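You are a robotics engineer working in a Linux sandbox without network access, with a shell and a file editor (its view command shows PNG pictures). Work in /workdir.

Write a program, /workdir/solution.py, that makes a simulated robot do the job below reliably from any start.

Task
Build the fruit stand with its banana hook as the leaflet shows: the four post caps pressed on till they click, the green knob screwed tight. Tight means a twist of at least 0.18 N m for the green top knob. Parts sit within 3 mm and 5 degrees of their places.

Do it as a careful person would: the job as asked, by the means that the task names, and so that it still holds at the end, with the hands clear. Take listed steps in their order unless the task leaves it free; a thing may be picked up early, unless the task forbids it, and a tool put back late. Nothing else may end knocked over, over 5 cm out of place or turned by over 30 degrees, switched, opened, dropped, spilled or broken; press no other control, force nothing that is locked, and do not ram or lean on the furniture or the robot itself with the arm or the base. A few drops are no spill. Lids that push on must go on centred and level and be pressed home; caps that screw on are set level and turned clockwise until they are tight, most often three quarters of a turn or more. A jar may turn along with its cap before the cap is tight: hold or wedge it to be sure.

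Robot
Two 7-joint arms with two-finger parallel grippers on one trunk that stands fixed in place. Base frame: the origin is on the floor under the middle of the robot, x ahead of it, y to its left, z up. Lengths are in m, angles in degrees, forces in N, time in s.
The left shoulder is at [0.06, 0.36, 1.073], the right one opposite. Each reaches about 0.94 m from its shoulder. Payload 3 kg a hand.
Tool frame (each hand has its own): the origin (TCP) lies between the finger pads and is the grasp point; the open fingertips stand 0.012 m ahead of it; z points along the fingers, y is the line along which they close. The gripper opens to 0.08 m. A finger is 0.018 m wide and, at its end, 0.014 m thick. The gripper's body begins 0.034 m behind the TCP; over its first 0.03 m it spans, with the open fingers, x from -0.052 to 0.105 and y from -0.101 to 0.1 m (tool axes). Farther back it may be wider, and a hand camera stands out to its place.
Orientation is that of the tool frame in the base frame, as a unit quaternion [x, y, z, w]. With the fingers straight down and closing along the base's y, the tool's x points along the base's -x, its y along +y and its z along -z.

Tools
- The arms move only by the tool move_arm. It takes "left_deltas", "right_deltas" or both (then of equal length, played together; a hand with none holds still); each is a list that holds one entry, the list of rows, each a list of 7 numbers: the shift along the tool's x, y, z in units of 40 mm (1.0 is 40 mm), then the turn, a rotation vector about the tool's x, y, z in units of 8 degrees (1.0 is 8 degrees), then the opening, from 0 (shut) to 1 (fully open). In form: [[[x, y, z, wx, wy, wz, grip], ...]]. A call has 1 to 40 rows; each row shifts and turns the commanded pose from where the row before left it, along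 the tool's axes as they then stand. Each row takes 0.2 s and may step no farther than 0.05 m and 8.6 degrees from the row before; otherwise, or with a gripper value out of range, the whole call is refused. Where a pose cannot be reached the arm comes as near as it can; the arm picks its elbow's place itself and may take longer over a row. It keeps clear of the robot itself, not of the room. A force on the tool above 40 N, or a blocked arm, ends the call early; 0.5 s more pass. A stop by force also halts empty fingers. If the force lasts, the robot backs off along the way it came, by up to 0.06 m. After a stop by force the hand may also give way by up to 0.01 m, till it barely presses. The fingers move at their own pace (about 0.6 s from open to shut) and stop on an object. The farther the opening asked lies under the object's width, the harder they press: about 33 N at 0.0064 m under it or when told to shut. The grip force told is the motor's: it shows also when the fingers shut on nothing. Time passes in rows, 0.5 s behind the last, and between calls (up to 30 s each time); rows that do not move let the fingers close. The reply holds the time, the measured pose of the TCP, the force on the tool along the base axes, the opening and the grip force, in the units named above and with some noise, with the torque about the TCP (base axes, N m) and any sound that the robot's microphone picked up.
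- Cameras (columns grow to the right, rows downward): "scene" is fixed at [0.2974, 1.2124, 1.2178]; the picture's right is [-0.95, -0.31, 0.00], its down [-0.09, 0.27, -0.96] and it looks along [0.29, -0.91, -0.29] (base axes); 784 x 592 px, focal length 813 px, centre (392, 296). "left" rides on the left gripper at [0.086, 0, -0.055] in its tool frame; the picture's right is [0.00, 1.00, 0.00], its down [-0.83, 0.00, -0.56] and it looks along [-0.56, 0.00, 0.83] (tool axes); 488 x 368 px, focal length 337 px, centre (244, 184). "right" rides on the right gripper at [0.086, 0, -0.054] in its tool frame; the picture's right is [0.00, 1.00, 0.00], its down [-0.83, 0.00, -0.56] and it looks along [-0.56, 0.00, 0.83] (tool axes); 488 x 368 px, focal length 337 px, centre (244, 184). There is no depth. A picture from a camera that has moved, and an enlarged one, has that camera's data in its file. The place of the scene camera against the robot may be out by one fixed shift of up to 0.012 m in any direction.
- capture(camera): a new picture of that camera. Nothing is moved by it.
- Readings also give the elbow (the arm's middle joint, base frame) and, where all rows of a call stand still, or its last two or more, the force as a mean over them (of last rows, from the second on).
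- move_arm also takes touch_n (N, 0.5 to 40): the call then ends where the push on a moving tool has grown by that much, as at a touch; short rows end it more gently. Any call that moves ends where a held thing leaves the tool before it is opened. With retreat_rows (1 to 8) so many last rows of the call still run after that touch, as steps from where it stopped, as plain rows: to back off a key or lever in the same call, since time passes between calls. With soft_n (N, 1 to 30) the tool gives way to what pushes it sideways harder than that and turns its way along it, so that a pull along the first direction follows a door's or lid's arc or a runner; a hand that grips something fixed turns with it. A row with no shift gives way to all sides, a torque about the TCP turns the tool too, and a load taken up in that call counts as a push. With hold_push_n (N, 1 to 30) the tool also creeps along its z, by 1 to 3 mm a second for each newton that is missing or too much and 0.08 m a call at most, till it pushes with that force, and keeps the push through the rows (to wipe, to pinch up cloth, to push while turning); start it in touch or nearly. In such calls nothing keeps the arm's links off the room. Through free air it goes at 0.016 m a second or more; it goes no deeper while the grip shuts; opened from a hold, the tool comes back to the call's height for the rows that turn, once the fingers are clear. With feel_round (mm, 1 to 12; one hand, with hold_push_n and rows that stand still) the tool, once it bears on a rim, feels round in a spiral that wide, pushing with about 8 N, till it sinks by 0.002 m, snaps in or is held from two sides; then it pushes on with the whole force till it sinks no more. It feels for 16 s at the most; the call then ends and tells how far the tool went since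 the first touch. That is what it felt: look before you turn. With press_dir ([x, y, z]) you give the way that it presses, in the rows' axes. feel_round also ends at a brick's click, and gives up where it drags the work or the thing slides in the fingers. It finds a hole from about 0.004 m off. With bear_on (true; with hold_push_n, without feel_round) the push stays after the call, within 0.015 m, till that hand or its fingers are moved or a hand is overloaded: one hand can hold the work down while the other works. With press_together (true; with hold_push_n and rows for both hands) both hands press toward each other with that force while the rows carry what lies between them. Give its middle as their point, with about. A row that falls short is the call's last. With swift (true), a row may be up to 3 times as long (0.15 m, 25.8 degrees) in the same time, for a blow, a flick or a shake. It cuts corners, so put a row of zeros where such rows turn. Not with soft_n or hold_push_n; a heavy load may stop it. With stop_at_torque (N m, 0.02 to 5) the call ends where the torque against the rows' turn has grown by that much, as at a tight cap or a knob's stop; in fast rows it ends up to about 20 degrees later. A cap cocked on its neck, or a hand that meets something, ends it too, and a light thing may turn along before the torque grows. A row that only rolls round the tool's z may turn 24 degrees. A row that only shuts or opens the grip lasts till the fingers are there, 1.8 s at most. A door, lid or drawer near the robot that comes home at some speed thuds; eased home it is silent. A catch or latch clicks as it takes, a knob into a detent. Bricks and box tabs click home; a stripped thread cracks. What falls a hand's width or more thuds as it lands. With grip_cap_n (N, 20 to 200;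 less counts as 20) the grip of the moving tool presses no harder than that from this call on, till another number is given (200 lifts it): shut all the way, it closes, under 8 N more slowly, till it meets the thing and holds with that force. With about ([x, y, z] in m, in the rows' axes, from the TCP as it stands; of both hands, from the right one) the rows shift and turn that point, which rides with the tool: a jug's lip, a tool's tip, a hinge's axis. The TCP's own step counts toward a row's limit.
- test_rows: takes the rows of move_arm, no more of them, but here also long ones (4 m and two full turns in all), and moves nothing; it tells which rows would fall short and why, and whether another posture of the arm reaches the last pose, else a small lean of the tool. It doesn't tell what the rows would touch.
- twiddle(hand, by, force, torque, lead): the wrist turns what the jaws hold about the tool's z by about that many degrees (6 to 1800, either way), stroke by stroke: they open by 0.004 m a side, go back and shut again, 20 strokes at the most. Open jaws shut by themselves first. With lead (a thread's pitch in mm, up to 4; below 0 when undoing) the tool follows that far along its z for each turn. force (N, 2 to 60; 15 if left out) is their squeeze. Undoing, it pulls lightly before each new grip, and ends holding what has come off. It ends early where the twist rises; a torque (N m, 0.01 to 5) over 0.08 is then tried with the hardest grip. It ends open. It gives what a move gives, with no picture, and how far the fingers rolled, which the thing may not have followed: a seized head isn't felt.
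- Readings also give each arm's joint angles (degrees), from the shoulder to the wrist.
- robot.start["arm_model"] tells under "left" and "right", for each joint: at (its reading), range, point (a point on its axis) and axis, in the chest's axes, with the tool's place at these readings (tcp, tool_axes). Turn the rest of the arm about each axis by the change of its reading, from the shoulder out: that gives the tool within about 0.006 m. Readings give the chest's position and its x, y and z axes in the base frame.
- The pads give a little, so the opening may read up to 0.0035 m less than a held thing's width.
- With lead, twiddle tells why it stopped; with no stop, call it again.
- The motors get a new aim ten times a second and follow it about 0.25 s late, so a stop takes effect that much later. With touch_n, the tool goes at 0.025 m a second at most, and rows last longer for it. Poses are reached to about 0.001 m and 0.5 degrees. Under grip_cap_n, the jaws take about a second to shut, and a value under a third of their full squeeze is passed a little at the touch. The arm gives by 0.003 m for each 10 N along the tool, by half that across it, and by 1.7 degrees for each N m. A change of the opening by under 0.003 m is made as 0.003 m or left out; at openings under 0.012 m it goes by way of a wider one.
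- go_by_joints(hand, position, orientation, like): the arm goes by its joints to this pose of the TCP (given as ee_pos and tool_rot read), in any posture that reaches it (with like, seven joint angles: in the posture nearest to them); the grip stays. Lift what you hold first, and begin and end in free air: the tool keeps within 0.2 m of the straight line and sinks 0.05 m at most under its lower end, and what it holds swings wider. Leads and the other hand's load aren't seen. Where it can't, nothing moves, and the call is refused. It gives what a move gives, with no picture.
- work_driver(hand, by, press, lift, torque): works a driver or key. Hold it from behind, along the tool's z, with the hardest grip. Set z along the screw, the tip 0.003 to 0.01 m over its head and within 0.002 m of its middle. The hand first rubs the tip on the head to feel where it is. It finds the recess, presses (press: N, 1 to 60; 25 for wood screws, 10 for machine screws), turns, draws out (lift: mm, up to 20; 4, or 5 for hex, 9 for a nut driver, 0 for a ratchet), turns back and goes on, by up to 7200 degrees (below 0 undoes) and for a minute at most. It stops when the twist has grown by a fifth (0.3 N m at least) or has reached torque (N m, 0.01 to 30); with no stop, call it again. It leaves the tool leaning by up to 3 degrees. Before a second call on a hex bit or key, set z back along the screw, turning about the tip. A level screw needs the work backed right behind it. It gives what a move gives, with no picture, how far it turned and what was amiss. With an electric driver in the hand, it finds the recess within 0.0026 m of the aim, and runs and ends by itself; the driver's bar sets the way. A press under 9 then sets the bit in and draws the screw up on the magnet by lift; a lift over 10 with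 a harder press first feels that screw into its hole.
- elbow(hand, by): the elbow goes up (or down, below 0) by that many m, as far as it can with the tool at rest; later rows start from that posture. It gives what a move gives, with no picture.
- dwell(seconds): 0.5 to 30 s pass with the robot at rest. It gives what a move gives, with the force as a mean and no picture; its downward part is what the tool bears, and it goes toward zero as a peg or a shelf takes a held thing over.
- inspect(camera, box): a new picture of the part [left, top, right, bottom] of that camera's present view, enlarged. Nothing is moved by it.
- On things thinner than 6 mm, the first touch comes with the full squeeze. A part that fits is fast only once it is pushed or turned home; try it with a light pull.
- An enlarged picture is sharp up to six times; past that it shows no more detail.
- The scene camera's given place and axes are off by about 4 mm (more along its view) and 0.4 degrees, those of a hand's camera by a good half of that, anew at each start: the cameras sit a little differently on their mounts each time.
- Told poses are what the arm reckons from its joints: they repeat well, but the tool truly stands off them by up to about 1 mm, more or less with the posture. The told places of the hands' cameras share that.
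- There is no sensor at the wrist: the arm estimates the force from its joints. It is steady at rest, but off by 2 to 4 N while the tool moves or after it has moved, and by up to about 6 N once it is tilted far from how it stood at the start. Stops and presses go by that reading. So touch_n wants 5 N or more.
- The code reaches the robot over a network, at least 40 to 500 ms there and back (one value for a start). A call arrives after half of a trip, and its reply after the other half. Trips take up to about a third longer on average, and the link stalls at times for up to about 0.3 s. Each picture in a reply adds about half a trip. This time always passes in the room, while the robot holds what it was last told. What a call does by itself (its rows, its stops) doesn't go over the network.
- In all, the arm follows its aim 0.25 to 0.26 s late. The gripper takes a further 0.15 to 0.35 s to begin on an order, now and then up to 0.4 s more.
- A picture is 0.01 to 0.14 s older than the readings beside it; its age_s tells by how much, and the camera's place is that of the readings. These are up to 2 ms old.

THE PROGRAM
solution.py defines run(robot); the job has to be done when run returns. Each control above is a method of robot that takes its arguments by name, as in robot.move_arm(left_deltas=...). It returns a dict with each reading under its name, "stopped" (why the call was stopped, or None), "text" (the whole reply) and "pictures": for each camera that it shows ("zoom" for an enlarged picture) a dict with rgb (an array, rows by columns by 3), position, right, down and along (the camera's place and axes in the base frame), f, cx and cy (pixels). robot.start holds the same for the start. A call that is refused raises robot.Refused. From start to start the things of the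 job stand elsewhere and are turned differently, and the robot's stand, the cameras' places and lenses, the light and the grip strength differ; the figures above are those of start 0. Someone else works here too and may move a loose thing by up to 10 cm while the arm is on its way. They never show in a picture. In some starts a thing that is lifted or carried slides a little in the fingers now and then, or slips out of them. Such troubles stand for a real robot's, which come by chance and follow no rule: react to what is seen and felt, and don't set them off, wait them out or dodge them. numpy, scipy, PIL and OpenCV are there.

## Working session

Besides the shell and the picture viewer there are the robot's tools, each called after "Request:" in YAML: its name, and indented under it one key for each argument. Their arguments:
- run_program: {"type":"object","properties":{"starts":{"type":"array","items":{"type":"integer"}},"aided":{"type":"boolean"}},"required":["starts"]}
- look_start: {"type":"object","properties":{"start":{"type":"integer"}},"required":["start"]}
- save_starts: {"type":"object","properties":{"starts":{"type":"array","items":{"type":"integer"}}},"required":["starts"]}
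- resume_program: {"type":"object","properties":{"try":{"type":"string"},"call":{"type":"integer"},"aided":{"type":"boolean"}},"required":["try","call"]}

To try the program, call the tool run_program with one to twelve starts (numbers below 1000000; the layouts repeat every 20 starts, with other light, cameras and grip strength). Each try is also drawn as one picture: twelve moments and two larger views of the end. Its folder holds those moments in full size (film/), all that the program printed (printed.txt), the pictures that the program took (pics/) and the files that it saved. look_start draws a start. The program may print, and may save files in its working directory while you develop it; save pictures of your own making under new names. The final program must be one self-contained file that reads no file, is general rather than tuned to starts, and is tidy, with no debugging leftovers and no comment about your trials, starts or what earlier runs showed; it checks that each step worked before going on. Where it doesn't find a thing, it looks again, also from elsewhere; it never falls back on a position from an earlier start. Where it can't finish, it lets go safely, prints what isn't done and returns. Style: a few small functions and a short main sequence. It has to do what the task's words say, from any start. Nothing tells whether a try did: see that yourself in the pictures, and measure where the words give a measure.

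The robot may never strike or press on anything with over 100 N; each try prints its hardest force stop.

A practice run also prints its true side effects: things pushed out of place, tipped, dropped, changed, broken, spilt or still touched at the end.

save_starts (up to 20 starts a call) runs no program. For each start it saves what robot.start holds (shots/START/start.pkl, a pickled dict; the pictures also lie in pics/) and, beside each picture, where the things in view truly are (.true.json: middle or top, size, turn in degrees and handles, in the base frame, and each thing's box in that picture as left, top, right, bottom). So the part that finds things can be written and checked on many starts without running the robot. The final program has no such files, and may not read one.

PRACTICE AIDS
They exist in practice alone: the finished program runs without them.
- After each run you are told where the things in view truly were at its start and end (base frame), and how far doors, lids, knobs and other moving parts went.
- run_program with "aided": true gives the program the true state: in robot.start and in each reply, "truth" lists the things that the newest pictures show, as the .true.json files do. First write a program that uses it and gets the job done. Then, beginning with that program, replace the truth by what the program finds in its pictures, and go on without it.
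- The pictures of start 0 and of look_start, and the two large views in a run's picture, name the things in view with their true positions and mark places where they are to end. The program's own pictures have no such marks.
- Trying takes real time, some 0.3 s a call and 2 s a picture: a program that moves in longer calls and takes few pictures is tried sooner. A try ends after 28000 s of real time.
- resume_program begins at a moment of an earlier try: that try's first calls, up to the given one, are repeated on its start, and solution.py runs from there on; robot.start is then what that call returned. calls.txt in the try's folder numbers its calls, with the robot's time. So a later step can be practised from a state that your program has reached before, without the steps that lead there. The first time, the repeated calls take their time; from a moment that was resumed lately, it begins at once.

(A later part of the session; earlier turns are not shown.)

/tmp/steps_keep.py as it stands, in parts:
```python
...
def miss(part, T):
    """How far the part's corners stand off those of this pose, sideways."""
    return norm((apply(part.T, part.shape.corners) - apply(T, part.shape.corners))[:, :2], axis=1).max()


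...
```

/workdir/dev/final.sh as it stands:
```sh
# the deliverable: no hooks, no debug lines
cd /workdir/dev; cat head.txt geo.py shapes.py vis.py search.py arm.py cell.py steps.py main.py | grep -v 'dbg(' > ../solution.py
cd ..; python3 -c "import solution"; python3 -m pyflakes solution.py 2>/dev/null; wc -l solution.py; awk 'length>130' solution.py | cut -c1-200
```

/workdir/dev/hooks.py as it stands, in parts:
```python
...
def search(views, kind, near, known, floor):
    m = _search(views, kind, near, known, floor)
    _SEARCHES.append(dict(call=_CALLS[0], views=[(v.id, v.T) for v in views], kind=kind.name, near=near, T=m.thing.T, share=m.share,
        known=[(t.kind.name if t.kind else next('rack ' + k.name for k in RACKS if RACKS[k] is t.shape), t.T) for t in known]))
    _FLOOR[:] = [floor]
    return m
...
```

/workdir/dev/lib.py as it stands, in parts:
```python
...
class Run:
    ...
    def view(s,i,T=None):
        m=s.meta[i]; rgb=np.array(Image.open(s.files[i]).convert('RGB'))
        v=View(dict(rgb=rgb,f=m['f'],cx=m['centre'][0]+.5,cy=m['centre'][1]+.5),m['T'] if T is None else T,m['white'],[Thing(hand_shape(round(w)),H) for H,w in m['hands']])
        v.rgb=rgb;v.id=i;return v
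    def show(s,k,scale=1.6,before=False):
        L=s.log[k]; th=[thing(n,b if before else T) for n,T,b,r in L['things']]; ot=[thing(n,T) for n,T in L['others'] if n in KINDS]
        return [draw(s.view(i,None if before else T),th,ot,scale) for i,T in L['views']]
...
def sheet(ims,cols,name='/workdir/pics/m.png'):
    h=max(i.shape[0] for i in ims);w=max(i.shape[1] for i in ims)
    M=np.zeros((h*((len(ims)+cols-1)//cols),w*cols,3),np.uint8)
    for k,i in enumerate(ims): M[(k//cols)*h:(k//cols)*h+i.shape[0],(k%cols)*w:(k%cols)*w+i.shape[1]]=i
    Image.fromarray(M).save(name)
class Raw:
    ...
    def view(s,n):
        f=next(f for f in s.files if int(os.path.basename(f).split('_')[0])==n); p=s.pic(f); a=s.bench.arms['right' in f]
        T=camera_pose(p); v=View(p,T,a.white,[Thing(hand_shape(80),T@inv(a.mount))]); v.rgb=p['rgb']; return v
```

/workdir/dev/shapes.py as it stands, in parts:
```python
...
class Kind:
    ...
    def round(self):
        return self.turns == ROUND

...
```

```bash
cd /workdir; python3 - <<'EOF'
import glob,re,collections
tot=collections.Counter(); miss=collections.Counter(); lin=collections.Counter()
for f in sorted(glob.glob('runs/031_*/trace.txt')+glob.glob('runs/02[3-6]_*/trace.txt')):
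    step=0; out=[]
    for l in open(f):
        l=l.replace('np.float64','')
        m=re.search(r'=== STEP (\d+)',l)
        if m: step=int(m[1])
        m=re.search(r'# (\d+) entered (.*?) \(\(([\d.e-]+)\), \(([\d.e-]+)\)\)',l)
        if m:
            tot[step]+=1
            if float(m[4])>=2.2: miss[step]+=1; out.append((step,round(float(m[4]),1)))
        if ' lined ' in l: lin[step]+=1
    if out: print(f.split('/')[1],out)
print({k:(tot[k],miss[k],lin[k]) for k in sorted(tot)})
EOF
```

```text
023_start116 [(4, 5.8)]
023_start121 [(7, 4.2), (12, 2.5)]
023_start123 [(11, 8.6), (11, 8.6)]
023_start124 [(4, 6.0)]
023_start126 [(12, 2.4)]
023_start127 [(4, 5.6)]
023_start129 [(12, 6.4), (14, 11.7)]
025_start111 [(12, 6.8)]
026_start109 [(3, 5.5), (9, 6.5)]
026_start110 [(12, 7.1)]
031_start140 [(13, 2.7), (13, 10.6), (13, 12.0), (13, 10.8), (13, 4.4), (13, 5.6), (13, 6.9)]
031_start143 [(12, 2.4)]
031_start150 [(15, 6.6)]
{3: (39, 1, 39), 4: (41, 3, 45), 6: (37, 0, 40), 7: (31, 1, 37), 8: (29, 0, 29), 9: (37, 1, 37), 10: (36, 0, 36), 11: (36, 2, 36), 12: (44, 6, 46), 13: (45, 7, 57), 14: (32, 1, 32), 15: (31, 1, 32), 20: (33, 0, 42), 21: (32, 0, 33)}
```

```bash
cd /workdir/dev; cat ov.py; python3 ov.py 031_start140 381 384; ls -t /tmp/*.png | head -3
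```

```text
"""ov.py run call [call...] : overlays of the last fit at these calls"""
from lib import *
r=Run(sys.argv[1]); ims=[]
for c in sys.argv[2:]:
    ks=[k for k,L in enumerate(r.log) if L['call']==abs(int(c))]
    ims+=r.show(ks[-1]) if int(c)>0 else [cv2.resize(r.view(i).rgb,None,fx=1.6,fy=1.6,interpolation=cv2.INTER_CUBIC) for i,_ in r.log[ks[-1]]['views']]
sheet(ims,2)ls: cannot access '/tmp/*.png': No such file or directory
```

```bash
cd /workdir/dev; grep -n "def sheet" -A10 util.py lib.py | head -30; ls -t /workdir/pics | head -3
```

```text
util.py:9:def sheet(ims,cols,name='/workdir/pics/m.png'):
util.py-10-    h=max(i.shape[0] for i in ims);w=max(i.shape[1] for i in ims)
util.py-11-    M=np.zeros((h*((len(ims)+cols-1)//cols),w*cols,3),np.uint8)
util.py-12-    for k,i in enumerate(ims): M[(k//cols)*h:(k//cols)*h+i.shape[0],(k%cols)*w:(k%cols)*w+i.shape[1]]=i
util.py-13-    Image.fromarray(M).save(name)
util.py-14-np.set_printoptions(precision=2,suppress=True,linewidth=200)
util.py-15-def edge_stats(pairs,shape,minn=8):
util.py-16-    """pairs: (view, thing, others). Per straight edge of the shape, its offset."""
util.py-17-    E=shape.edges; acc={}
util.py-18-    for view,th,others in pairs:
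util.py-19-        p,t,o,r=view.visible(th,others)
--
lib.py:28:def sheet(ims,cols,name='/workdir/pics/m.png'):
lib.py-29-    h=max(i.shape[0] for i in ims);w=max(i.shape[1] for i in ims)
lib.py-30-    M=np.zeros((h*((len(ims)+cols-1)//cols),w*cols,3),np.uint8)
lib.py-31-    for k,i in enumerate(ims): M[(k//cols)*h:(k//cols)*h+i.shape[0],(k%cols)*w:(k%cols)*w+i.shape[1]]=i
lib.py-32-    Image.fromarray(M).save(name)
lib.py-33-class Raw:
lib.py-34-    """pictures of a run of the final build"""
lib.py-35-    def __init__(s,pat):
lib.py-36-        s.dir=sorted(glob.glob(f'/workdir/runs/{pat}*'))[-1]
lib.py-37-        s.files=sorted((f for f in glob.glob(s.dir+'/pics/*.png') if not os.path.basename(f).startswith('000')),key=lambda f:int(os.path.basename(f).split('_')[0]))
lib.py-38-        s.start=pickle.load(open('/workdir/shots/0/start.pkl','rb')); s.mount={}
m.png
m1.png
v7.png
```

View /workdir/pics/m.png

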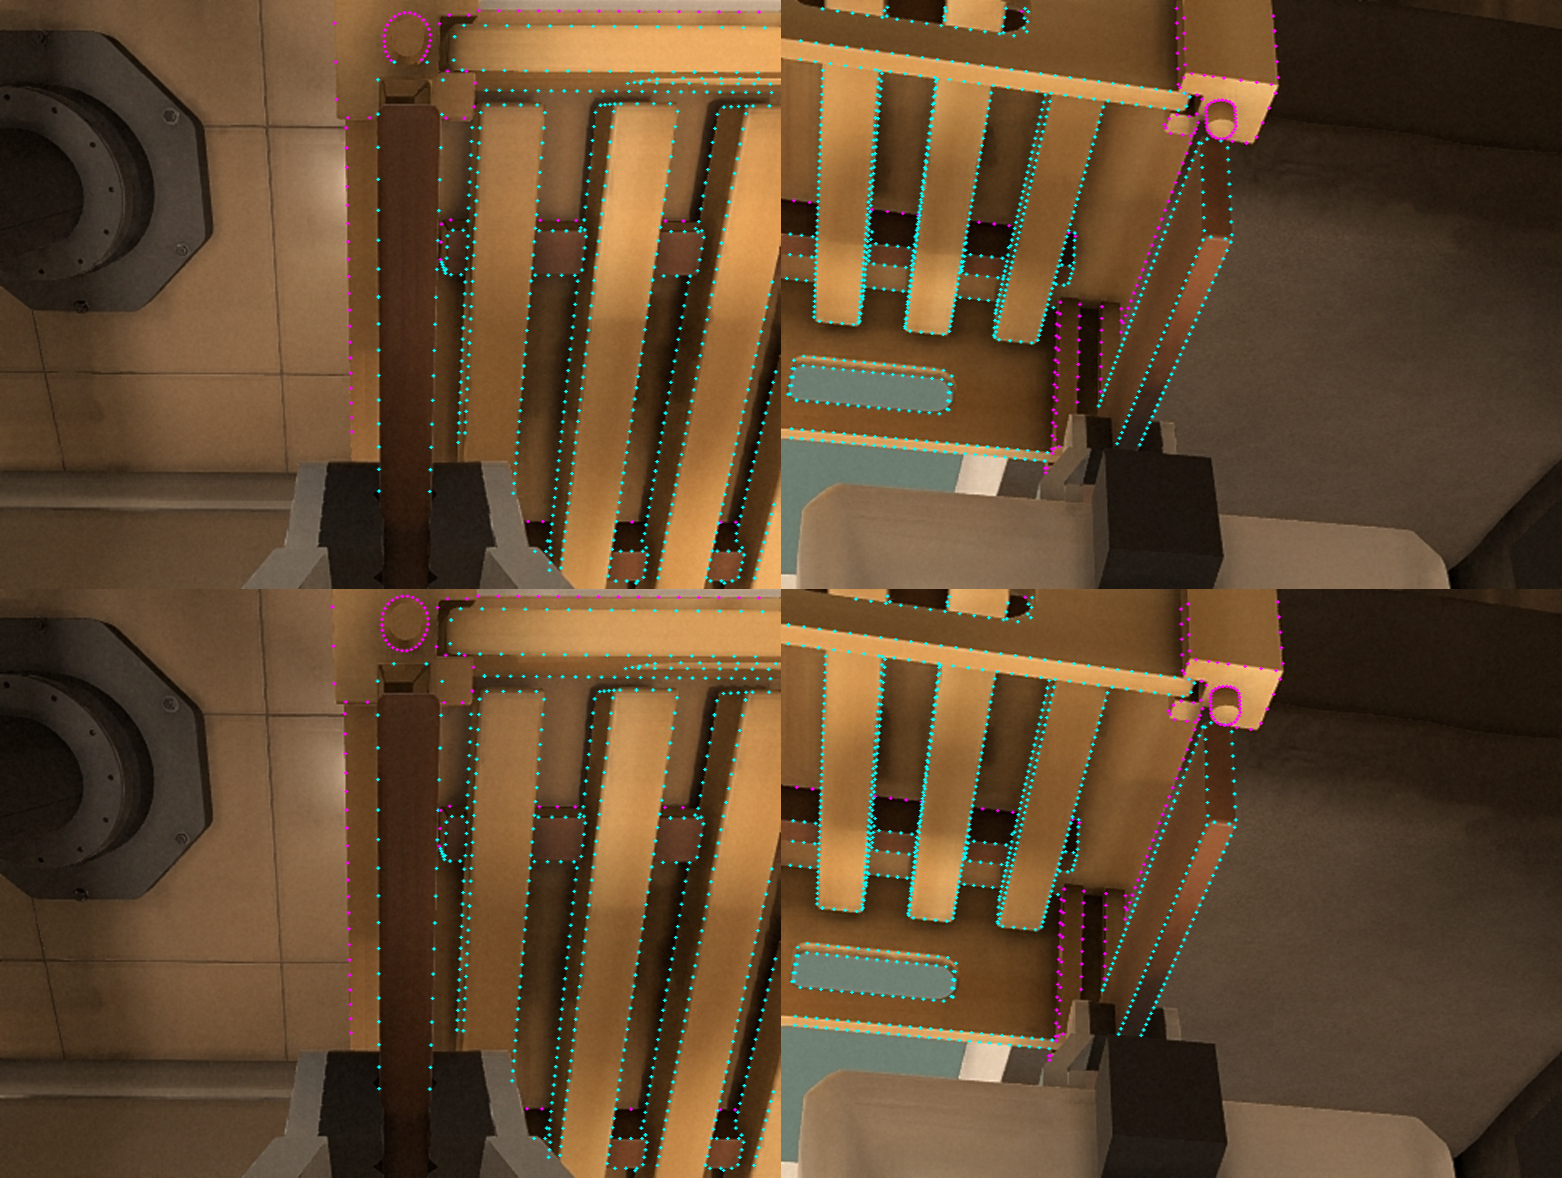

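```bash
cd /workdir/dev; sed -n '/^class Shape/,/^class Thing/p' geo.py; python3 - <<'EOF'
from lib import *
r=Run('031_start140'); ims=[]
for c in (378,381,384,387):
    k=[k for k,L in enumerate(r.log) if L['call']==c][-1]
    a=r.show(k)[0]
    raw=cv2.resize(r.view(r.log[k]['views'][0][0]).rgb,None,fx=1.6,fy=1.6,interpolation=cv2.INTER_CUBIC)
    for im in (a,raw):
        ims.append(cv2.resize(np.clip(im[20:170,340:480]*1.0,0,255).astype(np.uint8),None,fx=2.8,fy=2.8,interpolation=cv2.INTER_CUBIC))
sheet(ims,4)
EOF
```

```text
class Shape:
    """A solid of boxes and convex turned bodies (x, y, [(radius, z), ...]), with its edges sampled."""

    def __init__(self, boxes=(), turned=(), bevel=0.0, step=4.0):
        self.bevel = bevel
        self.blocks = np.reshape(boxes, (-1, 2, 3))
        ring = np.exp(2j * np.pi * np.arange(48) / 48)
        self.turned, cores = [], []
        for x, y, profile in turned:
            self.turned.append(np.array([(x + r * c.real, y + r * c.imag, z) for r, z in profile for c in ring]))
            for ((r0, z0), (r1, z1)), c in itertools.product(zip(profile, profile[1:]), ring[2:12:4]):
                if z1 - z0 > 2:
                    cores.append(box(2 * c.real * min(r0, r1), 2 * c.imag * min(r0, r1), (z0, z1)) + (x, y, 0))
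        self.boxes = np.reshape([*self.blocks, *cores], (-1, 2, 3))
        self.edges = self.sample_edges(step) if len(self.blocks) else np.zeros((0, 4, 3))
        self.points = np.vstack([self.edges[:, 0], self.boxes.mean(1), *(body[::4] for body in self.turned)])
        self.bounds = np.array([self.points.min(0), self.points.max(0)])
        self.corners = corners_of(self.bounds)

    def filling(self):
        """Points all through the solid."""
        grids = [itertools.product(*(np.linspace(*span, 2 + int(np.ptp(span) / 7)) for span in b.T)) for b in self.blocks]
        return np.vstack([self.points, *itertools.chain(*grids)])

    def sample_edges(self, step):
        """Per sample: point, tangent and the normals of the two faces that meet there."""
        found = {}
        for b, axis, i, j in itertools.product(self.blocks, range(3), (0, 1), (0, 1)):
            t, u, v = np.roll(np.eye(3), -axis, 0)
            length = b[1, axis] - b[0, axis]
            n = max(round(length / step), min(2, round(length / 2)))
            along = b[0, axis] + (np.arange(n) + 0.5) * length / max(n, 1)
            points = along[:, None] * t + b[i] * u + b[j] * v
            quadrants = [(su * u, sv * v) for su in (-1, 1) for sv in (-1, 1)]
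            solid = np.array([gap(self.blocks, points + 0.05 * (p + q)) < 0 for p, q in quadrants]).T
            for point, s in zip(points, solid):
                if s.sum() == 1:
                    p, q = quadrants[s.argmax()]
                    found[tuple((point / 1.5).round())] = point, t, -p, -q
        return np.array(list(found.values()))

    def outline(self, eye):
        """Edge points as seen from the eye, their tangents and the way out of the solid at each."""
        p, t, a, b = self.edges.transpose(1, 0, 2)
        ray = unit(eye - p)
        front_a, front_b = (a * ray).sum(1) > 0, (b * ray).sum(1) > 0
        rim = front_a != front_b
        side = unit(np.cross(t, ray))
        side *= np.sign((side * (a + b)).sum(1))[:, None]
        out = np.where(rim[:, None], side, unit(a + b))
        seen = (front_a | front_b) & (abs((t * ray).sum(1)) < 0.97)
        rows = [v[seen] for v in (p + self.bevel * (out - a - b), t, out)]
        for body in self.turned:
            middle = body.mean(0)
            axes = np.linalg.svd((middle - eye)[None])[2]
            local = (body - eye) @ axes.T
            hull = body[cv2.convexHull((1e3 * local[:, 1:] / local[:, :1]).astype(np.float32), returnPoints=False)[:, 0]]
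            chord = np.roll(hull, -1, 0) - hull
            flat = norm(chord @ axes[1:].T, axis=1)
            run = np.concatenate([[0], np.cumsum(flat)])
            at = np.linspace(0, run[-1], max(30, int(run[-1] / 2)), endpoint=False)
            k = np.searchsorted(run, at, "right") - 1
            q = hull[k] + chord[k] * ((at - run[k]) / flat[k])[:, None]
            side = unit(np.cross(chord[k], eye - q))
            side *= np.sign((side * (q - middle)).sum(1))[:, None]
            rows = [np.concatenate(v) for v in zip(rows, (q, unit(chord[k]), side))]
        return rows


class Thing:
```

View /workdir/pics/m.png

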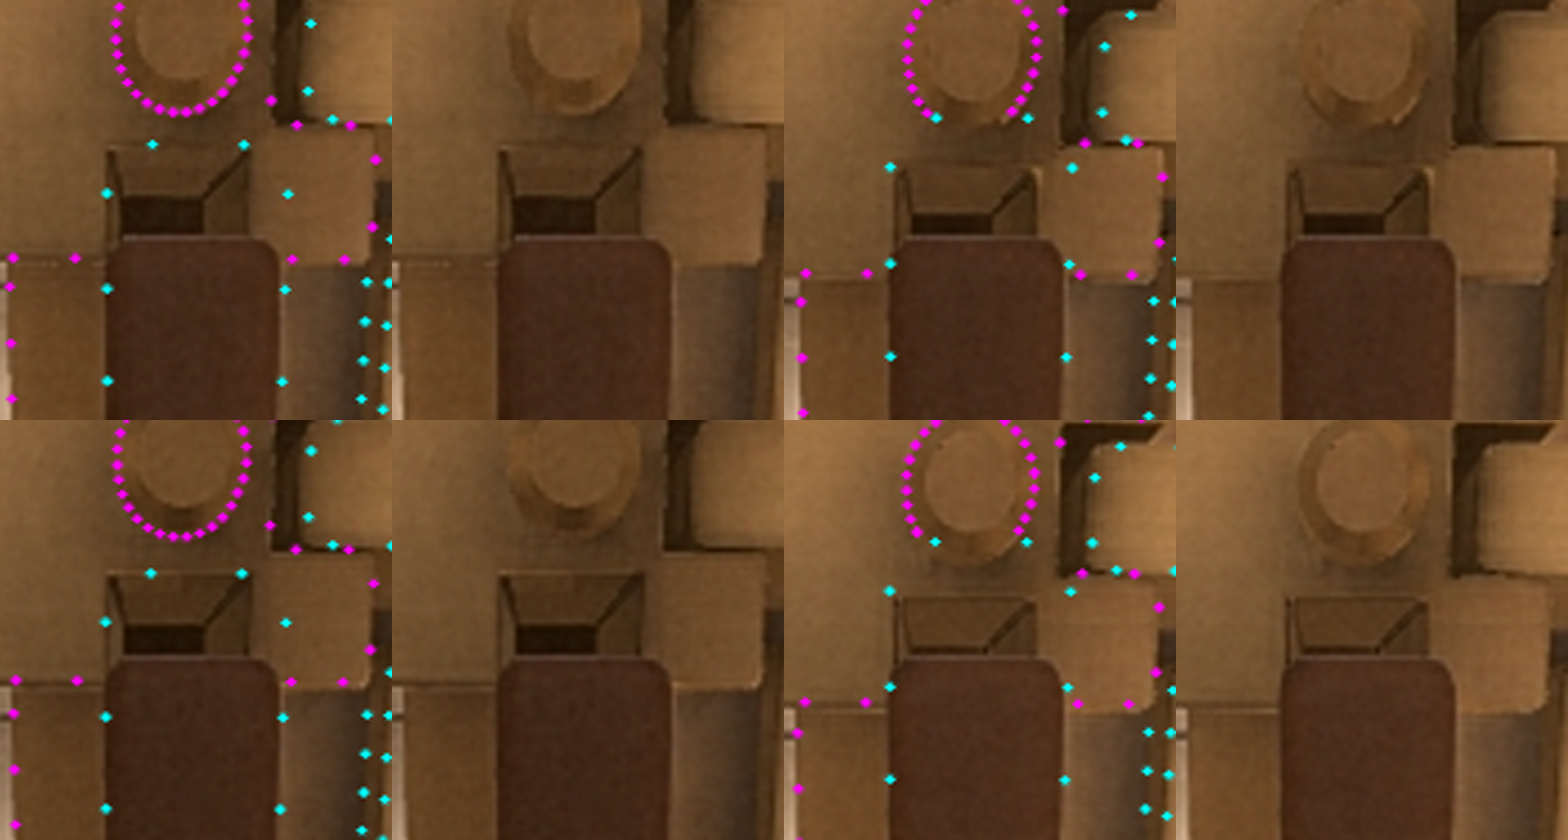

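```bash
cd /workdir/dev; sed -n '1,/^class Shape/p' geo.py; sed -n '/^class Thing/,$p' geo.py; sed -n '/^def proposals/,$p' vis.py; cat search.py
```

```text
import contextlib
import copy
import functools
import itertools
from dataclasses import dataclass
from typing import Callable, NamedTuple

import cv2
import numpy as np
from scipy.spatial.transform import Rotation


# ---------------------------------------------------------------- geometry (mm, degrees)

def pose(at=(0, 0, 0), yaw=0.0, turn=(0, 0, 0)):
    """A 4x4 pose: the rotation vector `turn`, then `yaw` about z, then the shift `at`."""
    T = np.eye(4)
    T[:3, :3] = (Rotation.from_rotvec([0, 0, yaw], degrees=True) * Rotation.from_rotvec(turn, degrees=True)).as_matrix()
    T[:3, 3] = at
    return T


def up(height):
    return pose((0, 0, height))


def lean(angle):
    return pose(turn=(0, angle, 0))


inv = np.linalg.inv
norm = np.linalg.norm


def apply(T, points):
    return np.asarray(points, float) @ T[:3, :3].T + T[:3, 3]


def unit(v):
    return v / np.maximum(norm(v, axis=-1, keepdims=True), 1e-9)


def rotvec(T):
    return Rotation.from_matrix(T[:3, :3]).as_rotvec(degrees=True)


def yaw_of(T):
    return np.degrees(np.arctan2(T[1, 0] - T[0, 1], T[0, 0] + T[1, 1]))


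def level(T):
    return pose(T[:3, 3], yaw_of(T))


def box(x, y, z):
    """A box from three ranges; a single number stands for a width around zero."""
    return np.array([sorted(r) if np.ndim(r) else (-r / 2, r / 2) for r in (x, y, z)], float).T


def corners_of(block):
    return np.array(list(itertools.product(*block.T)))


def carve(block, *holes):
    """The boxes that remain of a block when the holes are cut out of it."""
    blocks = [block]
    for hole in holes:
        kept = []
        for b in blocks:
            if np.any(b[0] >= hole[1]) or np.any(b[1] <= hole[0]):
                kept.append(b)
                continue
            b = b.copy()
            for axis, side in itertools.product((2, 0, 1), (0, 1)):
                if b[0, axis] < hole[side, axis] < b[1, axis]:
                    kept.append(b.copy())
                    kept[-1][1 - side, axis] = b[side, axis] = hole[side, axis]
        blocks = kept
    return blocks


def gap(boxes, points):
    """Signed distance of each point from the nearest box."""
    d = np.maximum(boxes[:, 0] - points[:, None], points[:, None] - boxes[:, 1])
    return (norm(np.maximum(d, 0), axis=2) + np.minimum(d.max(2), 0)).min(1)


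def hidden(boxes, eye, points):
    """Which points lie behind one of the boxes, seen from the eye."""
    ray = (eye - points)[:, None] + 1e-9
    a, b = (boxes[:, 0] - points[:, None]) / ray, (boxes[:, 1] - points[:, None]) / ray
    enter, leave = np.minimum(a, b).max(2), np.maximum(a, b).min(2)
    return ((leave > np.maximum(enter, 0)) & (leave < 1)).any(1)


class Shape:
class Thing:
    """A shape at a pose; `kind` is set for the parts of the kit."""

    def __init__(self, shape, T, kind=None):
        self.shape, self.T, self.kind = shape, T, kind

    @property
    def middle(self):
        return apply(self.T, self.kind.body.mean(0))


def clearance(solid, things, enough=30.0):
    """The least distance between a solid and the things, counted up to `enough`."""
    least = enough
    for thing in things:
        for a, b in ((solid, thing), (thing, solid)):
            points = apply(inv(a.T) @ b.T, b.shape.points)
            near = points[np.all((points > a.shape.bounds[0] - least) & (points < a.shape.bounds[1] + least), 1)]
            if len(near):
                least = min(least, gap(a.shape.boxes, near).min())
    return least
def proposals(views, kind, floor, known):
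    """Poses at which a patch of the kind's colour has the size of its footprint, best first."""
    footprint = np.ptp(kind.body, axis=0)[:2] - 4 * kind.round
    chart = occupancy(views, kind.colour, floor + np.linspace(kind.band[0] + 1, kind.band[1] - 1, 3), known)
    chart[GRID[..., 0] < TABLE_EDGE - 30] = 0
    length, width = np.round(footprint / CELL).astype(int) - 1 | 1
    size, middle = int(np.hypot(*chart.shape)), (np.array(chart.shape[::-1]) - 1) / 2
    best, best_yaw = np.zeros_like(chart), np.zeros_like(chart)
    for yaw in range(0, 1 if kind.round else 180, 3):
        A = cv2.getRotationMatrix2D(tuple(middle), yaw, 1) + np.array([[0, 0, size / 2 - middle[0]], [0, 0, size / 2 - middle[1]]])
        turned = cv2.warpAffine(chart, A, (size, size))
        sides, ends = cv2.blur(turned, (length, 3)), cv2.blur(turned, (3, width))
        around = [np.roll(band, way * (extent // 2 + 4), axis)
                  for band, extent, axis in ((sides, width, 0), (ends, length, 1)) for way in (1, -1)]
        score = cv2.blur(turned, (length, width)) - 0.5 * np.max(around, 0) - 0.5 * np.mean(around, 0)
        score = cv2.warpAffine(score, A, chart.shape[::-1], flags=cv2.WARP_INVERSE_MAP | cv2.INTER_LINEAR)
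        best_yaw[score > best] = yaw
        best = np.maximum(best, score)
    while best.max() > 0.1:
        cell = np.unravel_index(best.argmax(), best.shape)
        T = pose((*GRID[cell], floor), best_yaw[cell])
        local = (GRID - GRID[cell]) @ T[:2, :2]
        best[np.all(abs(local) < footprint / 2 + 8, 2)] = 0
        yield T @ pose(-kind.body.mean(0) * (1, 1, 0))


def cells(points):
    """Row and column in the map of the bench for each point."""
    index = np.clip(np.round((points[..., :2] - GRID[0, 0]) / CELL).astype(int), 0, np.array(GRID.shape[1::-1]) - 1)
    return index[..., 1], index[..., 0]


def floor_map(views):
    """The height of the bare bench: the table with the mats on it."""
    mats = cv2.morphologyEx((occupancy(views, "mat", [MAT], []) > 0.3).astype(np.uint8), cv2.MORPH_CLOSE, np.ones((21, 21)))
    floor = np.full(mats.shape, TABLE, np.float32)
    for outline in cv2.findContours(mats, cv2.RETR_EXTERNAL, cv2.CHAIN_APPROX_SIMPLE)[0]:
        if cv2.contourArea(outline) > (100 / CELL) ** 2:
            cv2.fillConvexPoly(floor, np.round(cv2.boxPoints(cv2.minAreaRect(outline))).astype(np.int32), MAT)
    return floor * (GRID[..., 0] > TABLE_EDGE)


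def refit(views, kind, T, known, spread=1.5, tilt=0.0):
    """How a thing of this kind fits the views, near this pose; it may rise and tilt only if `tilt` is given."""
    thing, views = Thing(kind.shape, T, kind), [copy.copy(view) for view in views]
    spin = 0 if kind.round and abs(T[2, 2]) > 0.99 else 6
    for reach in (10,) * bool(tilt) + (6, 3):
        own = freedom([thing], (6, 6, tilt), (tilt, tilt, spin), pose(thing.middle))
        match, = fit(views, [thing], [own, *(freedom([view], spread, 0.15) for view in views)], known, reach)
    return match


def find(views, kind, count, known, floor):
    """Up to `count` things of this kind that stand upright on the floor, clear of the known things."""
    found, middle = [], pose(kind.body.mean(0))
    turns = {BASE: QUARTERS, HOOK_ARM: (0, 180), MAST: (0, 30, 60)}.get(kind, (0,))
    for T in itertools.islice(proposals(views, kind, TABLE if kind is BASE else MAT, known), count + 3):
        T[2, 3] = floor[cells(T[:3, 3])]
        tries = (refit(views, kind, T @ middle @ pose(yaw=turn) @ inv(middle), known + found) for turn in turns)
        match = max(tries, key=lambda match: match.gain)
        dbg('   find', kind.name, match.thing.T[:3, 3], round(match.share, 2), round(match.whole, 2)) if match.whole < 0.72 else 0
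        if match.sure and T[2, 3] >= TABLE and clearance(match.thing, known + found) > -2.5:
            found.append(match.thing)
        if len(found) == count:
            break
    return found


# ---------------------------------------------------------------- looking for a part that lies anyhow

WAYS = 12


def paint(canvas, points, value):
    cv2.fillConvexPoly(canvas, cv2.convexHull(np.round(points).astype(np.int32)), float(value))


def blocks_of(things):
    return [apply(thing.T, corners_of(block)) for thing in things for block in thing.shape.boxes]


def relief(floor, things):
    """The height of the bench with these things on it."""
    chart = floor.copy()
    for corners in sorted(blocks_of(things), key=lambda points: points[:, 2].max()):
        paint(chart, np.transpose(cells(corners)[::-1]), corners[:, 2].max())
    return cv2.erode(chart, np.ones((3, 3)))


def way_of(view, p, t):
    """The pixels of these edge points, and which of the ways in the picture their tangents take."""
    uv = view.project(p)
    step = view.project(p + t) - uv
    return uv, np.round(np.arctan2(step[..., 1], step[..., 0]) * WAYS / np.pi).astype(int) % WAYS


def clues(view, colour, known):
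    """Maps of what the known things do not explain in a view: the colour, and edges that run each way."""
    covered = np.zeros(view.image.shape[:2], np.float32)
    for corners in blocks_of([*known, *view.blockers]):
        if apply(inv(view.T), corners)[:, 2].min() > 40:
            paint(covered, view.project(corners), 1)
    tint = np.where(view.colours[colour], 1 - 0.4 * covered, 0.3 * covered).astype(np.float32)
    gradient = [cv2.Sobel(view.image, -1, *order) / 8 / (25 + view.image.mean(2, keepdims=True)) for order in ((1, 0), (0, 1))]
    uv, way = way_of(view, *map(np.vstack, zip(*(view.edges(thing, known) for thing in known))))
    edges = []
    for k in range(WAYS):
        c, s = np.cos(k * np.pi / WAYS), np.sin(k * np.pi / WAYS)
        streak = cv2.line(np.zeros((9, 9), np.float32), *np.round(4 + 4 * np.array([(c, s), (-c, -s)])).astype(int), 1)
        across, along = (norm(cv2.filter2D(a * gradient[0] + b * gradient[1], -1, streak / streak.sum()), axis=2) for a, b in ((-s, c), (c, s)))
        slope = np.maximum(across - 2 * along, 0)
        explained = np.zeros_like(covered)
        explained[tuple(np.round(uv[(way - k + 1) % WAYS <= 2]).astype(int).T[::-1])] = 1
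        explained = cv2.dilate(cv2.dilate(explained, streak.astype(np.uint8)), np.ones((5, 5)))
        edges.append(slope ** 2 / (slope ** 2 + 0.03 ** 2) * (1 - 0.8 * explained))
    return tint, edges


def sample(chart, uv, *layer):
    """The values of a map at these pixels, and which of them lie inside it."""
    u, v = np.moveaxis(np.round(uv).astype(int), -1, 0)
    inside = (u >= 0) & (v >= 0) & (u < chart.shape[-1]) & (v < chart.shape[-2])
    return chart[(*layer, v * inside, u * inside)] * inside, inside


def batched(method):
    """Rate a long list of poses piece by piece, to spare memory."""
    return lambda self, R, middles, *more: np.concatenate(
        [method(self, R[k:k + 6000], middles[k:k + 6000], *more) for k in range(0, len(R), 6000)])


class Scorer:
    """Rates many poses of a part at once, each given by a rotation matrix and the place of the part's middle."""

    def __init__(self, views, kind, near, known, heights):
        rng = np.random.default_rng(0)
        self.views, self.near, self.heights = views, near, heights
        self.points = rng.permutation(kind.shape.filling)[:50] - kind.body.mean(0)
        self.edges = rng.permutation(kind.shape.edges)[:60] - np.outer((1, 0, 0, 0), kind.body.mean(0))
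        self.tints, self.slopes = zip(*(clues(view, kind.colour, known) for view in views))

    @batched
    def over_rest(self, R, middles):
        world = self.points @ R.transpose(0, 2, 1) + middles[:, None]
        return (world[..., 2] - self.heights[cells(world)]).min(1)

    @batched
    def coloured(self, R, middles, scale):
        world = scale * self.points[:16] @ R.transpose(0, 2, 1) + middles[:, None]
        hits, count = sum(np.sum(sample(tint, view.project(world)), 2) for view, tint in zip(self.views, self.tints))
        return hits / (count + 4) * (middles[:, 2] > TABLE) * (middles[:, 0] < GRID[0, -1, 0])

    def colour(self, R, middles):
        """How much of it has the part's colour, less with distance; a round part has to stand out from what is by it."""
        share = self.coloured(R, middles, 0.8) - (0 if len(self.edges) else 0.6 * self.coloured(R, middles, 1.8))
        return np.maximum(share, 0) / (1 + (norm((middles - self.near)[:, :2], axis=1) / 350) ** 2)

    @batched
    def outline(self, R, middles, blur):
        p, t, a, b = self.edges.transpose(1, 0, 2)
        hits, count = 0, 20
        for view, slopes in zip(self.views, self.slopes):
            wide = np.array([cv2.GaussianBlur(cv2.dilate(slope, np.ones((blur, blur))), (0, 0), blur / 3) for slope in slopes])
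            ray = (view.eye - middles)[:, None] @ R - p
            facing = ((ray * a).sum(2) > 0) | ((ray * b).sum(2) > 0)
            strength, inside = sample(wide, *way_of(view, p @ R.transpose(0, 2, 1) + middles[:, None], t @ R.transpose(0, 2, 1)))
            hits, count = hits + (strength * facing).sum(1), count + (inside & facing).sum(1)
        return hits / count


def candidates(scorer, kind, spread, tries=200000):
    """Likely poses of a part that lies somewhere about this place: many are tried, and the best ones varied."""
    rng, size = np.random.default_rng(int(scorer.near[0] + spread[0])), np.ptp(kind.body, axis=0)
    angles = rng.normal(0, 18, (tries, 3)) * (rng.random((tries, 3)) < 0.4) + rng.uniform(0, 360, (tries, 1)) * (0, 0, 1)
    R = Rotation.from_euler("xyz", angles, degrees=True).as_matrix() @ rng.choice([S[:3, :3].T for S, _ in kind.sides], tries)
    middles = scorer.near + rng.normal(0, 1, (tries, 3)) * np.exp(rng.uniform(*np.log(spread), (tries, 1)))
    middles[:, 2] -= scorer.over_rest(R, middles)
    best = np.argsort(-scorer.colour(R, middles) * rng.uniform(0.7, 1, tries))[:30000]
    R, middles = R[best], middles[best]
    for blur in (9, 7, 5, 5, 3, 3):
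        score = scorer.colour(R, middles) * (0.1 + scorer.outline(R, middles, blur))
        order = np.argsort(-score / (1 + (scorer.over_rest(R, middles) / 15) ** 2))
        patch = np.round(np.hstack([middles / 20, np.hstack([3 * abs(R[:, 2]), 2 * abs(R[:, 0])]) * (not kind.round)]))
        best = order[np.sort(np.unique(patch[order], axis=0, return_index=True)[1])[:15 * blur]].repeat(60)
        change = rng.normal(0, blur / 2, (len(best), 6)) * (rng.random((len(best), 6)) < 0.5)
        change[::60] = 0
        middles = middles[best] + (R[best] @ (change[:, :3] * (0.7 + size / 100))[..., None])[..., 0]
        R = R[best] @ Rotation.from_rotvec(change[:, 3:] * 2 / (size.sum() - size)).as_matrix()
    return [np.block([[R[k], middles[k, :, None]], [0, 0, 0, 1]]) @ pose(-kind.body.mean(0)) for k in range(0, len(R), 60)[:10]]


def headroom(thing, heights):
    """How far a thing stands over this map of heights."""
    points = apply(thing.T, thing.shape.filling if thing.kind else thing.shape.points)
    return (points[:, 2] - heights[cells(points)]).min()


def rested(thing, heights):
    """The thing let down onto this map of heights."""
    return Thing(thing.shape, up(-headroom(thing, heights)) @ thing.T, thing.kind)


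def upper_side(thing):
    """The pose of the frame of the thing's side that faces up."""
    return max((thing.T @ S for S, _ in thing.kind.sides), key=lambda F: F[2, 2])


def search(views, kind, near, known, floor):
    """The best match for a part that lies anyhow, somewhere about this place."""
    views, heights = sorted(views, key=lambda view: norm(view.eye - near))[:4], relief(floor, known)
    scorer = Scorer(views, kind, near, known, heights)

    def merit(match):
        thing = match.thing
        likely = 1 + (0.3 if kind is MAST else 0.03) * thing.T[2, 2] + 0.1 * (upper_side(thing)[2, 2] > 0.99999)
        colour, = scorer.colour(thing.T[None, :3, :3], thing.middle[None])
        return (max(match.gain, 0) + match.share) * colour * likely / (1 + (headroom(thing, heights) / 12) ** 2)

    matches = []
    for spread in ((5, 200), (30, 90), (60, 150), (40, 120)):
        matches += [refit(views, kind, T, known, 0.5, 4) for T in candidates(scorer, kind, spread)]
        rough = max(matches, key=merit)
        dbg('  round', spread, rough.thing.middle, round(rough.share, 2), round(merit(rough)))
        if rough.share > 0.55:
            break
    side = upper_side(rough.thing)
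    sides = [level(side) @ pose(yaw=yaw) for yaw in ROUND[:6]] if kind.round else [level(side)]
    flat = [rested(Thing(kind.shape, F @ inv(S), kind), heights).T for F in sides for S, _ in kind.sides]
    tilted = [side @ inv(S) for S, _ in kind.sides] + flat * (kind is KNOB)
    tries = [refit(views, kind, T, known, 0.5, tilt) for poses, tilt in ((flat, 0), (tilted, 4)) for T in poses]
    for m in sorted([rough, *tries], key=merit)[:-4:-1]: dbg('  cand', round(merit(m)), round(m.gain), round(m.share, 2), m.thing.middle, m.thing.T[:3, 0], m.thing.T[:3, 2], round(headroom(m.thing, heights), 1))
    best = max([rough, *tries], key=merit)
    if kind.round:
        best.thing.T = best.thing.T @ pose(yaw=np.degrees(np.arctan2(best.thing.T[2, 1], best.thing.T[2, 0])))
    return best
```

```bash
cd /workdir; sh dev/final.sh
```

```text
1739 solution.py
        A = cv2.getRotationMatrix2D(tuple(middle), yaw, 1) + np.array([[0, 0, size / 2 - middle[0]], [0, 0, size / 2 - middle[1]]])
        across, along = (norm(cv2.filter2D(a * gradient[0] + b * gradient[1], -1, streak / streak.sum()), axis=2) for a, b in ((-s, c), (c, s)))
    choices = itertools.product(enumerate(kind.grip_x), enumerate(kind.grip_z), (0,) if 180 in kind.turns else (0, 180), kind.leans)
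            cant, cost = pose(turn=(angle, 0, 0)), price + abs(roll) / 3 + abs(angle) / 3 + norm(T[:2, 3] - (0, 300 * arm.sign)) / 100
    poses = {roll: pose((645, 50, height), turn=(roll, 0, 0)) @ turn @ pose(-(first + hold)[:3, 3] / 2) for roll in range(-21, 22, 7)}
```

```bash
cd /workdir; awk 'length>124 {print FILENAME": "length": "$0}' solution.py | cut -c10-200; awk 'length>120' solution.py | wc -l; grep -n "#" solution.py | grep -v "^[0-9]*:# ---" | cut -c1-170
```

```text
py: 127: RACKS = {LONG_BOARD: Shape([box(12, (4.5 * side, 19 * side), (0, 11)) + (x, 0, 0) for x in (69.5, -69.5) for side in (1, -1)]),
py: 126:          END_BOARD: Shape([box(12, (4.5 * side, 20 * side), (0, 24)) + (x, 0, 0) for x in (55.5, -55.5) for side in (1, -1)]),
py: 131:         A = cv2.getRotationMatrix2D(tuple(middle), yaw, 1) + np.array([[0, 0, size / 2 - middle[0]], [0, 0, size / 2 - middle[1]]])
py: 127:     gradient = [cv2.Sobel(view.image, -1, *order) / 8 / (25 + view.image.mean(2, keepdims=True)) for order in ((1, 0), (0, 1))]
py: 144:         across, along = (norm(cv2.filter2D(a * gradient[0] + b * gradient[1], -1, streak / streak.sum()), axis=2) for a, b in ((-s, c), (c, s)))
py: 127:             wide = np.array([cv2.GaussianBlur(cv2.dilate(slope, np.ones((blur, blur))), (0, 0), blur / 3) for slope in slopes])
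py: 129:             strength, inside = sample(wide, *way_of(view, p @ R.transpose(0, 2, 1) + middles[:, None], t @ R.transpose(0, 2, 1)))
py: 126:     R = Rotation.from_euler("xyz", angles, degrees=True).as_matrix() @ rng.choice([S[:3, :3].T for S, _ in kind.sides], tries)
py: 128:     return [np.block([[R[k], middles[k, :, None]], [0, 0, 0, 1]]) @ pose(-kind.body.mean(0)) for k in range(0, len(R), 60)[:10]]
py: 125:         """With the elbow up: the wrist's distance from the shoulder, its bend, and its roll from the middle of its range."""
py: 126:             if stopped := self.arrive(self.robot.move_arm(**{self.side + "_deltas": [self.rows(some)]}, **options), some[-1]):
py: 126:         place = np.maximum((*part.middle[:2], apply(part.T, part.shape.corners)[:, 2].max()), (TABLE_EDGE, WALL + 160, TABLE))
py: 125:             goals = (arm.within_reach(up(height) @ pose(place, yaw * arm.sign) @ DOWN) for height in itertools.count(95, 30))
py: 132:     choices = itertools.product(enumerate(kind.grip_x), enumerate(kind.grip_z), (0,) if 180 in kind.turns else (0, 180), kind.leans)
py: 134:             cant, cost = pose(turn=(angle, 0, 0)), price + abs(roll) / 3 + abs(angle) / 3 + norm(T[:2, 3] - (0, 300 * arm.sign)) / 100
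py: 134:     poses = {roll: pose((645, 50, height), turn=(roll, 0, 0)) @ turn @ pose(-(first + hold)[:3, 3] / 2) for roll in range(-21, 22, 7)}
py: 129:             T = level(side @ pose((x * size[0], 0, size[2] / 2))) @ pose(yaw=yaw) @ DOWN @ lean(angle) @ up(-14 - abs(angle) / 6)
py: 125:                     *(freedom([thing], thing.kind.play[:3], thing.kind.play[3:]) for thing in stand if any(thing.kind.play))]
py: 125:         way = [pose(aside + (circle * np.cos(k), circle * np.sin(k), 0)) @ over(arm, seat, z) for k, z in enumerate(heights)]
py: 128:     holds = [pose((0, 0, KNOB.grip_z[0]), yaw) @ DOWN @ lean(angle) for yaw in range(0, 360, 15) for angle in range(-55, 56, 5)]
py: 128:         left = [f"{kind.name} ({kind.count - len(bench.built(kind))})" for kind in PARTS if len(bench.built(kind)) < kind.count]
31
196:# Each part's frame lies under its middle, with x along its length. The base's lies under the crate's middle.
202:SHOULDER, MAST_TOP = 220.0, 240.0   # heights on the mast at which the hook arm and the knob sit
203:MAST_PLAY = 7.0                     # how far the socket lets the mast's top swing each way
235:    body: np.ndarray         # the box round what can be gripped
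236:    band: tuple              # heights between which it shows whole where it is laid out
237:    turns: tuple = (0, 180)  # turns about z that leave it the same
238:    width: float = 0         # between the fingers
239:    grip_z: tuple = (0,)     # heights of the TCP over its foot, best first
240:    grip_x: tuple = (0,)     # places along it for the TCP, best first
242:    play: tuple = (0,) * 6   # how far it can shift and turn in its seat
393:    share: float = 0.0   # of its edges that match, in the direction of edges that matches least
394:    whole: float = 0.0   # of all its edges that match
395:    gain: float = 0.0    # edge points that match, less those that do not
869:        self.floor = None      # map of the bare bench's height
870:        self.in_work = None    # the part that was last reached for
871:        self.balked = []       # tool poses at which a grasp failed
1074:    hold: np.ndarray           # the tool in the part's frame
1076:    cant: np.ndarray = pose()  # a small sideways lean while taking it, for reach
1093:    cost = 25 * any(86 - ahead < 0.17 * (below + 55))   # the hand's camera would miss the near end
```

```bash
cd /workdir/dev; cp -r /workdir/dev /workdir/dev_031; awk 'length>120 && length<=124 && !/dbg\(/ {print FILENAME": "$0}' geo.py shapes.py vis.py search.py arm.py cell.py steps.py main.py; cat ed.py; cat fkall.sh; sed -n 1,65p fake.py | cut -c1-200
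```

```text
geo.py:         grids = [itertools.product(*(np.linspace(*span, 2 + int(np.ptp(span) / 7)) for span in b.T)) for b in self.blocks]
geo.py:             hull = body[cv2.convexHull((1e3 * local[:, 1:] / local[:, :1]).astype(np.float32), returnPoints=False)[:, 0]]
vis.py:     mats = cv2.morphologyEx((occupancy(views, "mat", [MAT], []) > 0.3).astype(np.uint8), cv2.MORPH_CLOSE, np.ones((21, 21)))
search.py:         """How much of it has the part's colour, less with distance; a round part has to stand out from what is by it."""
search.py:     angles = rng.normal(0, 18, (tries, 3)) * (rng.random((tries, 3)) < 0.4) + rng.uniform(0, 360, (tries, 1)) * (0, 0, 1)
arm.py:     reply = arms[0].robot.move_arm(**{arm.side + "_deltas": [arm.rows(path)] for arm, path in zip(arms, paths)}, **options)
cell.py:             self.loose, self.lost = ([other for other in parts if other is not part] for parts in (self.loose, self.lost))
steps.py:     arm.grip(next((wide for wide in openings if clearance(arm.hand(goal, wide), bench.obstacles(part)) > 2), width + 4.5))
steps.py:     """Lower the held part into its guide till it rests; after a miss, keep away from the end that caught, and circle."""
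steps.py:     grasps = (Grasp(drawback(bench, arm, knob.T @ hold, 50, 45, knob) + 40 * (1 + hold[2, 2]), arm, knob, hold, KNOB.width)
def sub(f,*pairs):
    s=open(f).read()
    for a,b in pairs:
        assert s.count(a)==1,(f,a,s.count(a))
        s=s.replace(a,b)
    open(f,'w').write(s)
def cut(f,a,b,new):
    """replace from the start of a up to (not including) b; b=None: to the end"""
    s=open(f).read(); assert s.count(a)==1,(f,a,s.count(a)); i=s.index(a); j=len(s) if b is None else s.index(b,i+1)
    open(f,'w').write(s[:i]+new+s[j:])
# nominal plans on all layouts, against /tmp/fake_old.txt
cd /workdir/dev; for g in "0 1 2 3 4 5 6 7 8 9" "10 11 12 13 14 15 16 17 18 19"; do OMP_NUM_THREADS=1 python3 fake.py 1 $g > "/tmp/fk_${g%% *}.txt" 2>&1 & done; wait; cat /tmp/fk_0.txt /tmp/fk_10.txt > /tmp/fake_new.txt
sed 's/cost.*//;s/cpu.*//' /tmp/fake_old.txt > /tmp/f1; sed 's/cost.*//;s/cpu.*//' /tmp/fake_new.txt > /tmp/f2; diff /tmp/f1 /tmp/f2 | cut -c1-150 | head -30; wc -l /tmp/f2
"""kinematic stand-in for the robot: checks plans, routes and reach on the saved layouts"""
import sys
from lib import *
import lib
NAMES={'bamboo base with posts':BASE,'long dark board':LONG_BOARD,'floor slat':SLAT,'end board with hand slot':END_BOARD,'notched bearer':BEARER,'mast':MAST,'banana hook arm':HOOK_ARM,'green top knob'
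def layout(n):
    th={}
    for c in('scene','left','right'):
        for t in json.load(open(f'/workdir/shots/{n}/pics/000_{c}.true.json'))['things']: th[(t['name'],tuple(t['centre']))]=t
    out=[]
    for t in th.values():
        k=NAMES.get(t['name'])
        if not k: continue
        c=np.array(t['centre'])*1000; z=t['foot_top_z'][0]*1000
        yaw=t['yaw']+(0 if k in(LONG_BOARD,SLAT,END_BOARD) else 90); yaw=(yaw+90)%180-90
        T=pose((c[0],c[1],z),yaw)@pose({BASE:(-22.8,0,0),HOOK_ARM:(61,0,0)}.get(k,(0,0,0)),180*(k is HOOK_ARM))
        out.append(Thing(k.shape,T,k))
    h=[t for t in out if t.kind is HOOK_ARM]
    if h:
        for x in(-73,-8):
            for y in(-70,-135): out.append(Thing(CAP.shape,pose(apply(h[0].T,(-x,-y,0))),CAP))
    return out
class Fake:
    Refused=KeyError
    def __init__(s,n):
        s.start=pickle.load(open(f'/workdir/shots/{n}/start.pkl','rb')); s.r=dict(s.start); s.r['stopped']=None; s.r['text']=''; s.calls=0; s.rowsn=0
    def elbow(s,**k): return dict(s.r)
    def move_arm(s,**k):
        s.calls+=1
        for arm in s.bench.arms:
            rows=k.get(arm.side+'_deltas')
            if rows:
                T=arm.T; bad=0; low=99
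                for r in rows[0]:
                    assert norm(r[:3])*40<50 and norm(r[3:6])*8<8.6,r
                    T=T@pose(np.array(r[:3])*40,turn=np.array(r[3:6])*8); s.rowsn+=1
                    bad+=not arm.reaches(T)
                if bad: print('   UNREACHED rows',bad,arm.side,T[:3,3])
                s.r[arm.side+'_ee_pos']=T[:3,3]/1000; s.r[arm.side+'_tool_rot']=Rotation.from_matrix(T[:3,:3]).as_quat()
                s.r[arm.side+'_grip_width']=r[6]*.08 or s.w/1000
        return dict(s.r)
FLOOR=np.where(GRID[...,0]>TABLE_EDGE,np.where(abs(GRID[...,1])>190,MAT,TABLE),0).astype(np.float32)
def go(n,verbose):
    G=vars(lib); exec(compile(open('/workdir/dev/main.py').read(),'main.py','exec'),G)
    f=Fake(n); L=layout(n); f.w=26
    def dbg(*a):
        if a[0]=='plan': f.w=KINDS[a[1]].width
        if a[0]=='plan' and (verbose or a[-1]>35): print(*a)
        if a[0]=='  low' and os.environ.get('LOW'): print(*a)
        if a[0]=='route' and a[5]<22: print('  ',*a)
    def survey(b):
        b.floor=FLOOR; b.racks=[Thing(RACKS[t.kind],t.T) for t in L if t.kind in RACKS]
        f.bench=b; b.stand=[t for t in L if t.kind is BASE]; b.loose=[t for t in L if t.kind is not BASE]
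        if any(map(b.missing,PARTS)): raise Setback('layout incomplete')
        b.home=b.base.T
        for a in b.arms: b.stand_by(a)
    G.update(dbg=dbg,survey=survey,look_over=lambda b,a,p:p.T,measure=lambda *a,**k:1,sits=lambda p,s:True,see_stand=lambda *a:None,print=lambda *a:sys.stdout.write(a[0]+"\n") if 'built' not in a[0][-
    if '_tp' not in G: G['_tp']=G['take_posts']
    def tp(b,arms): f.w=32 if b.built(CAP) else 26; G['_tp'](b,arms)
    G.update(take_posts=tp,press_on=set_in,screw_on=set_in)
    t=time.time()
    try: G['run'](f)
    except Setback as e: print('SETBACK',e)
    print(n,'calls',f.calls,'rows',f.rowsn,'cpu',round(time.time()-t))
for n in sys.argv[2:]: go(int(n),int(sys.argv[1]))
```

```bash
cd /workdir/dev; sed -i 's/G.update(take_posts=tp,press_on=set_in,screw_on=set_in)/G.update(take_posts=tp,press_on=set_in,screw_on=set_in,set_upright=lambda b:rock(b,b.built(KNOB)[0]) if setattr(f,"w",32) is None else 0)/' fake.py
(OMP_NUM_THREADS=1 python3 fake.py 1 1 4 19 > /tmp/before_fake.txt 2>&1 &) ; OMP_NUM_THREADS=1 timeout 250 python3 fk2.py SLAT "range(4)" v > /tmp/before_fk2.txt 2>&1; sleep 5; tail -3 /tmp/before_fake.txt; tail -5 /tmp/before_fk2.txt | cut -c1-160; cat sv.py
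```

```text
Traceback (most recent call last):
  File "/workdir/dev/fk2.py", line 6, in <module>
    kind=KINDS[args[0].replace('_',' ')]; V=len(args)>2
         ~~~~~^^^^^^^^^^^^^^^^^^^^^^^^^^
KeyError: 'SLAT'
"""sv.py run:call ... : redo a logged search, show the overlay (R=1 redo; otherwise logged result)"""
from lib import *
import lib
lib.dbg=(lambda *a: print(*a) if a[0] in('  cand','  round') else 0) if os.environ.get('V') else lambda *a:0
def load(arg):
    pat,call,*n=arg.split(':'); r=Run(pat); _,_,S,F=pickle.load(open(r.dir+'/log.pkl','rb'))
    s=[s for s in S if s['call']==int(call)][int(n[0]) if n else 0]
    known=[Thing(RACKS[KINDS[n[5:]]],T) if n.startswith('rack') else thing(n,T) for n,T in s['known']]
    return r,s,[r.view(i,T) for i,T in s['views']],KINDS[s['kind']],known,F[0]
if __name__=='__main__':
    ims=[]
    for arg in sys.argv[1:]:
        r,s,vs,kind,known,floor=load(arg); th=thing(kind.name,s['T']); share=s['share']; t0=time.time()
        if os.environ.get('R'): th,share,*_=search(vs,kind,s['near'],known,floor)
        print(arg,kind.name,'near',s['near'].round(),'->',th.middle.round(1),th.T[:3,0],th.T[:3,2],round(share,2),round(time.time()-t0),'s')
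        for v in sorted(vs,key=lambda v:norm(v.eye-s['near']))[:int(os.environ.get('N',4))]: ims.append(draw(v,[th],known,1.0))
    sheet(ims,int(os.environ.get('COLS',2)))
```

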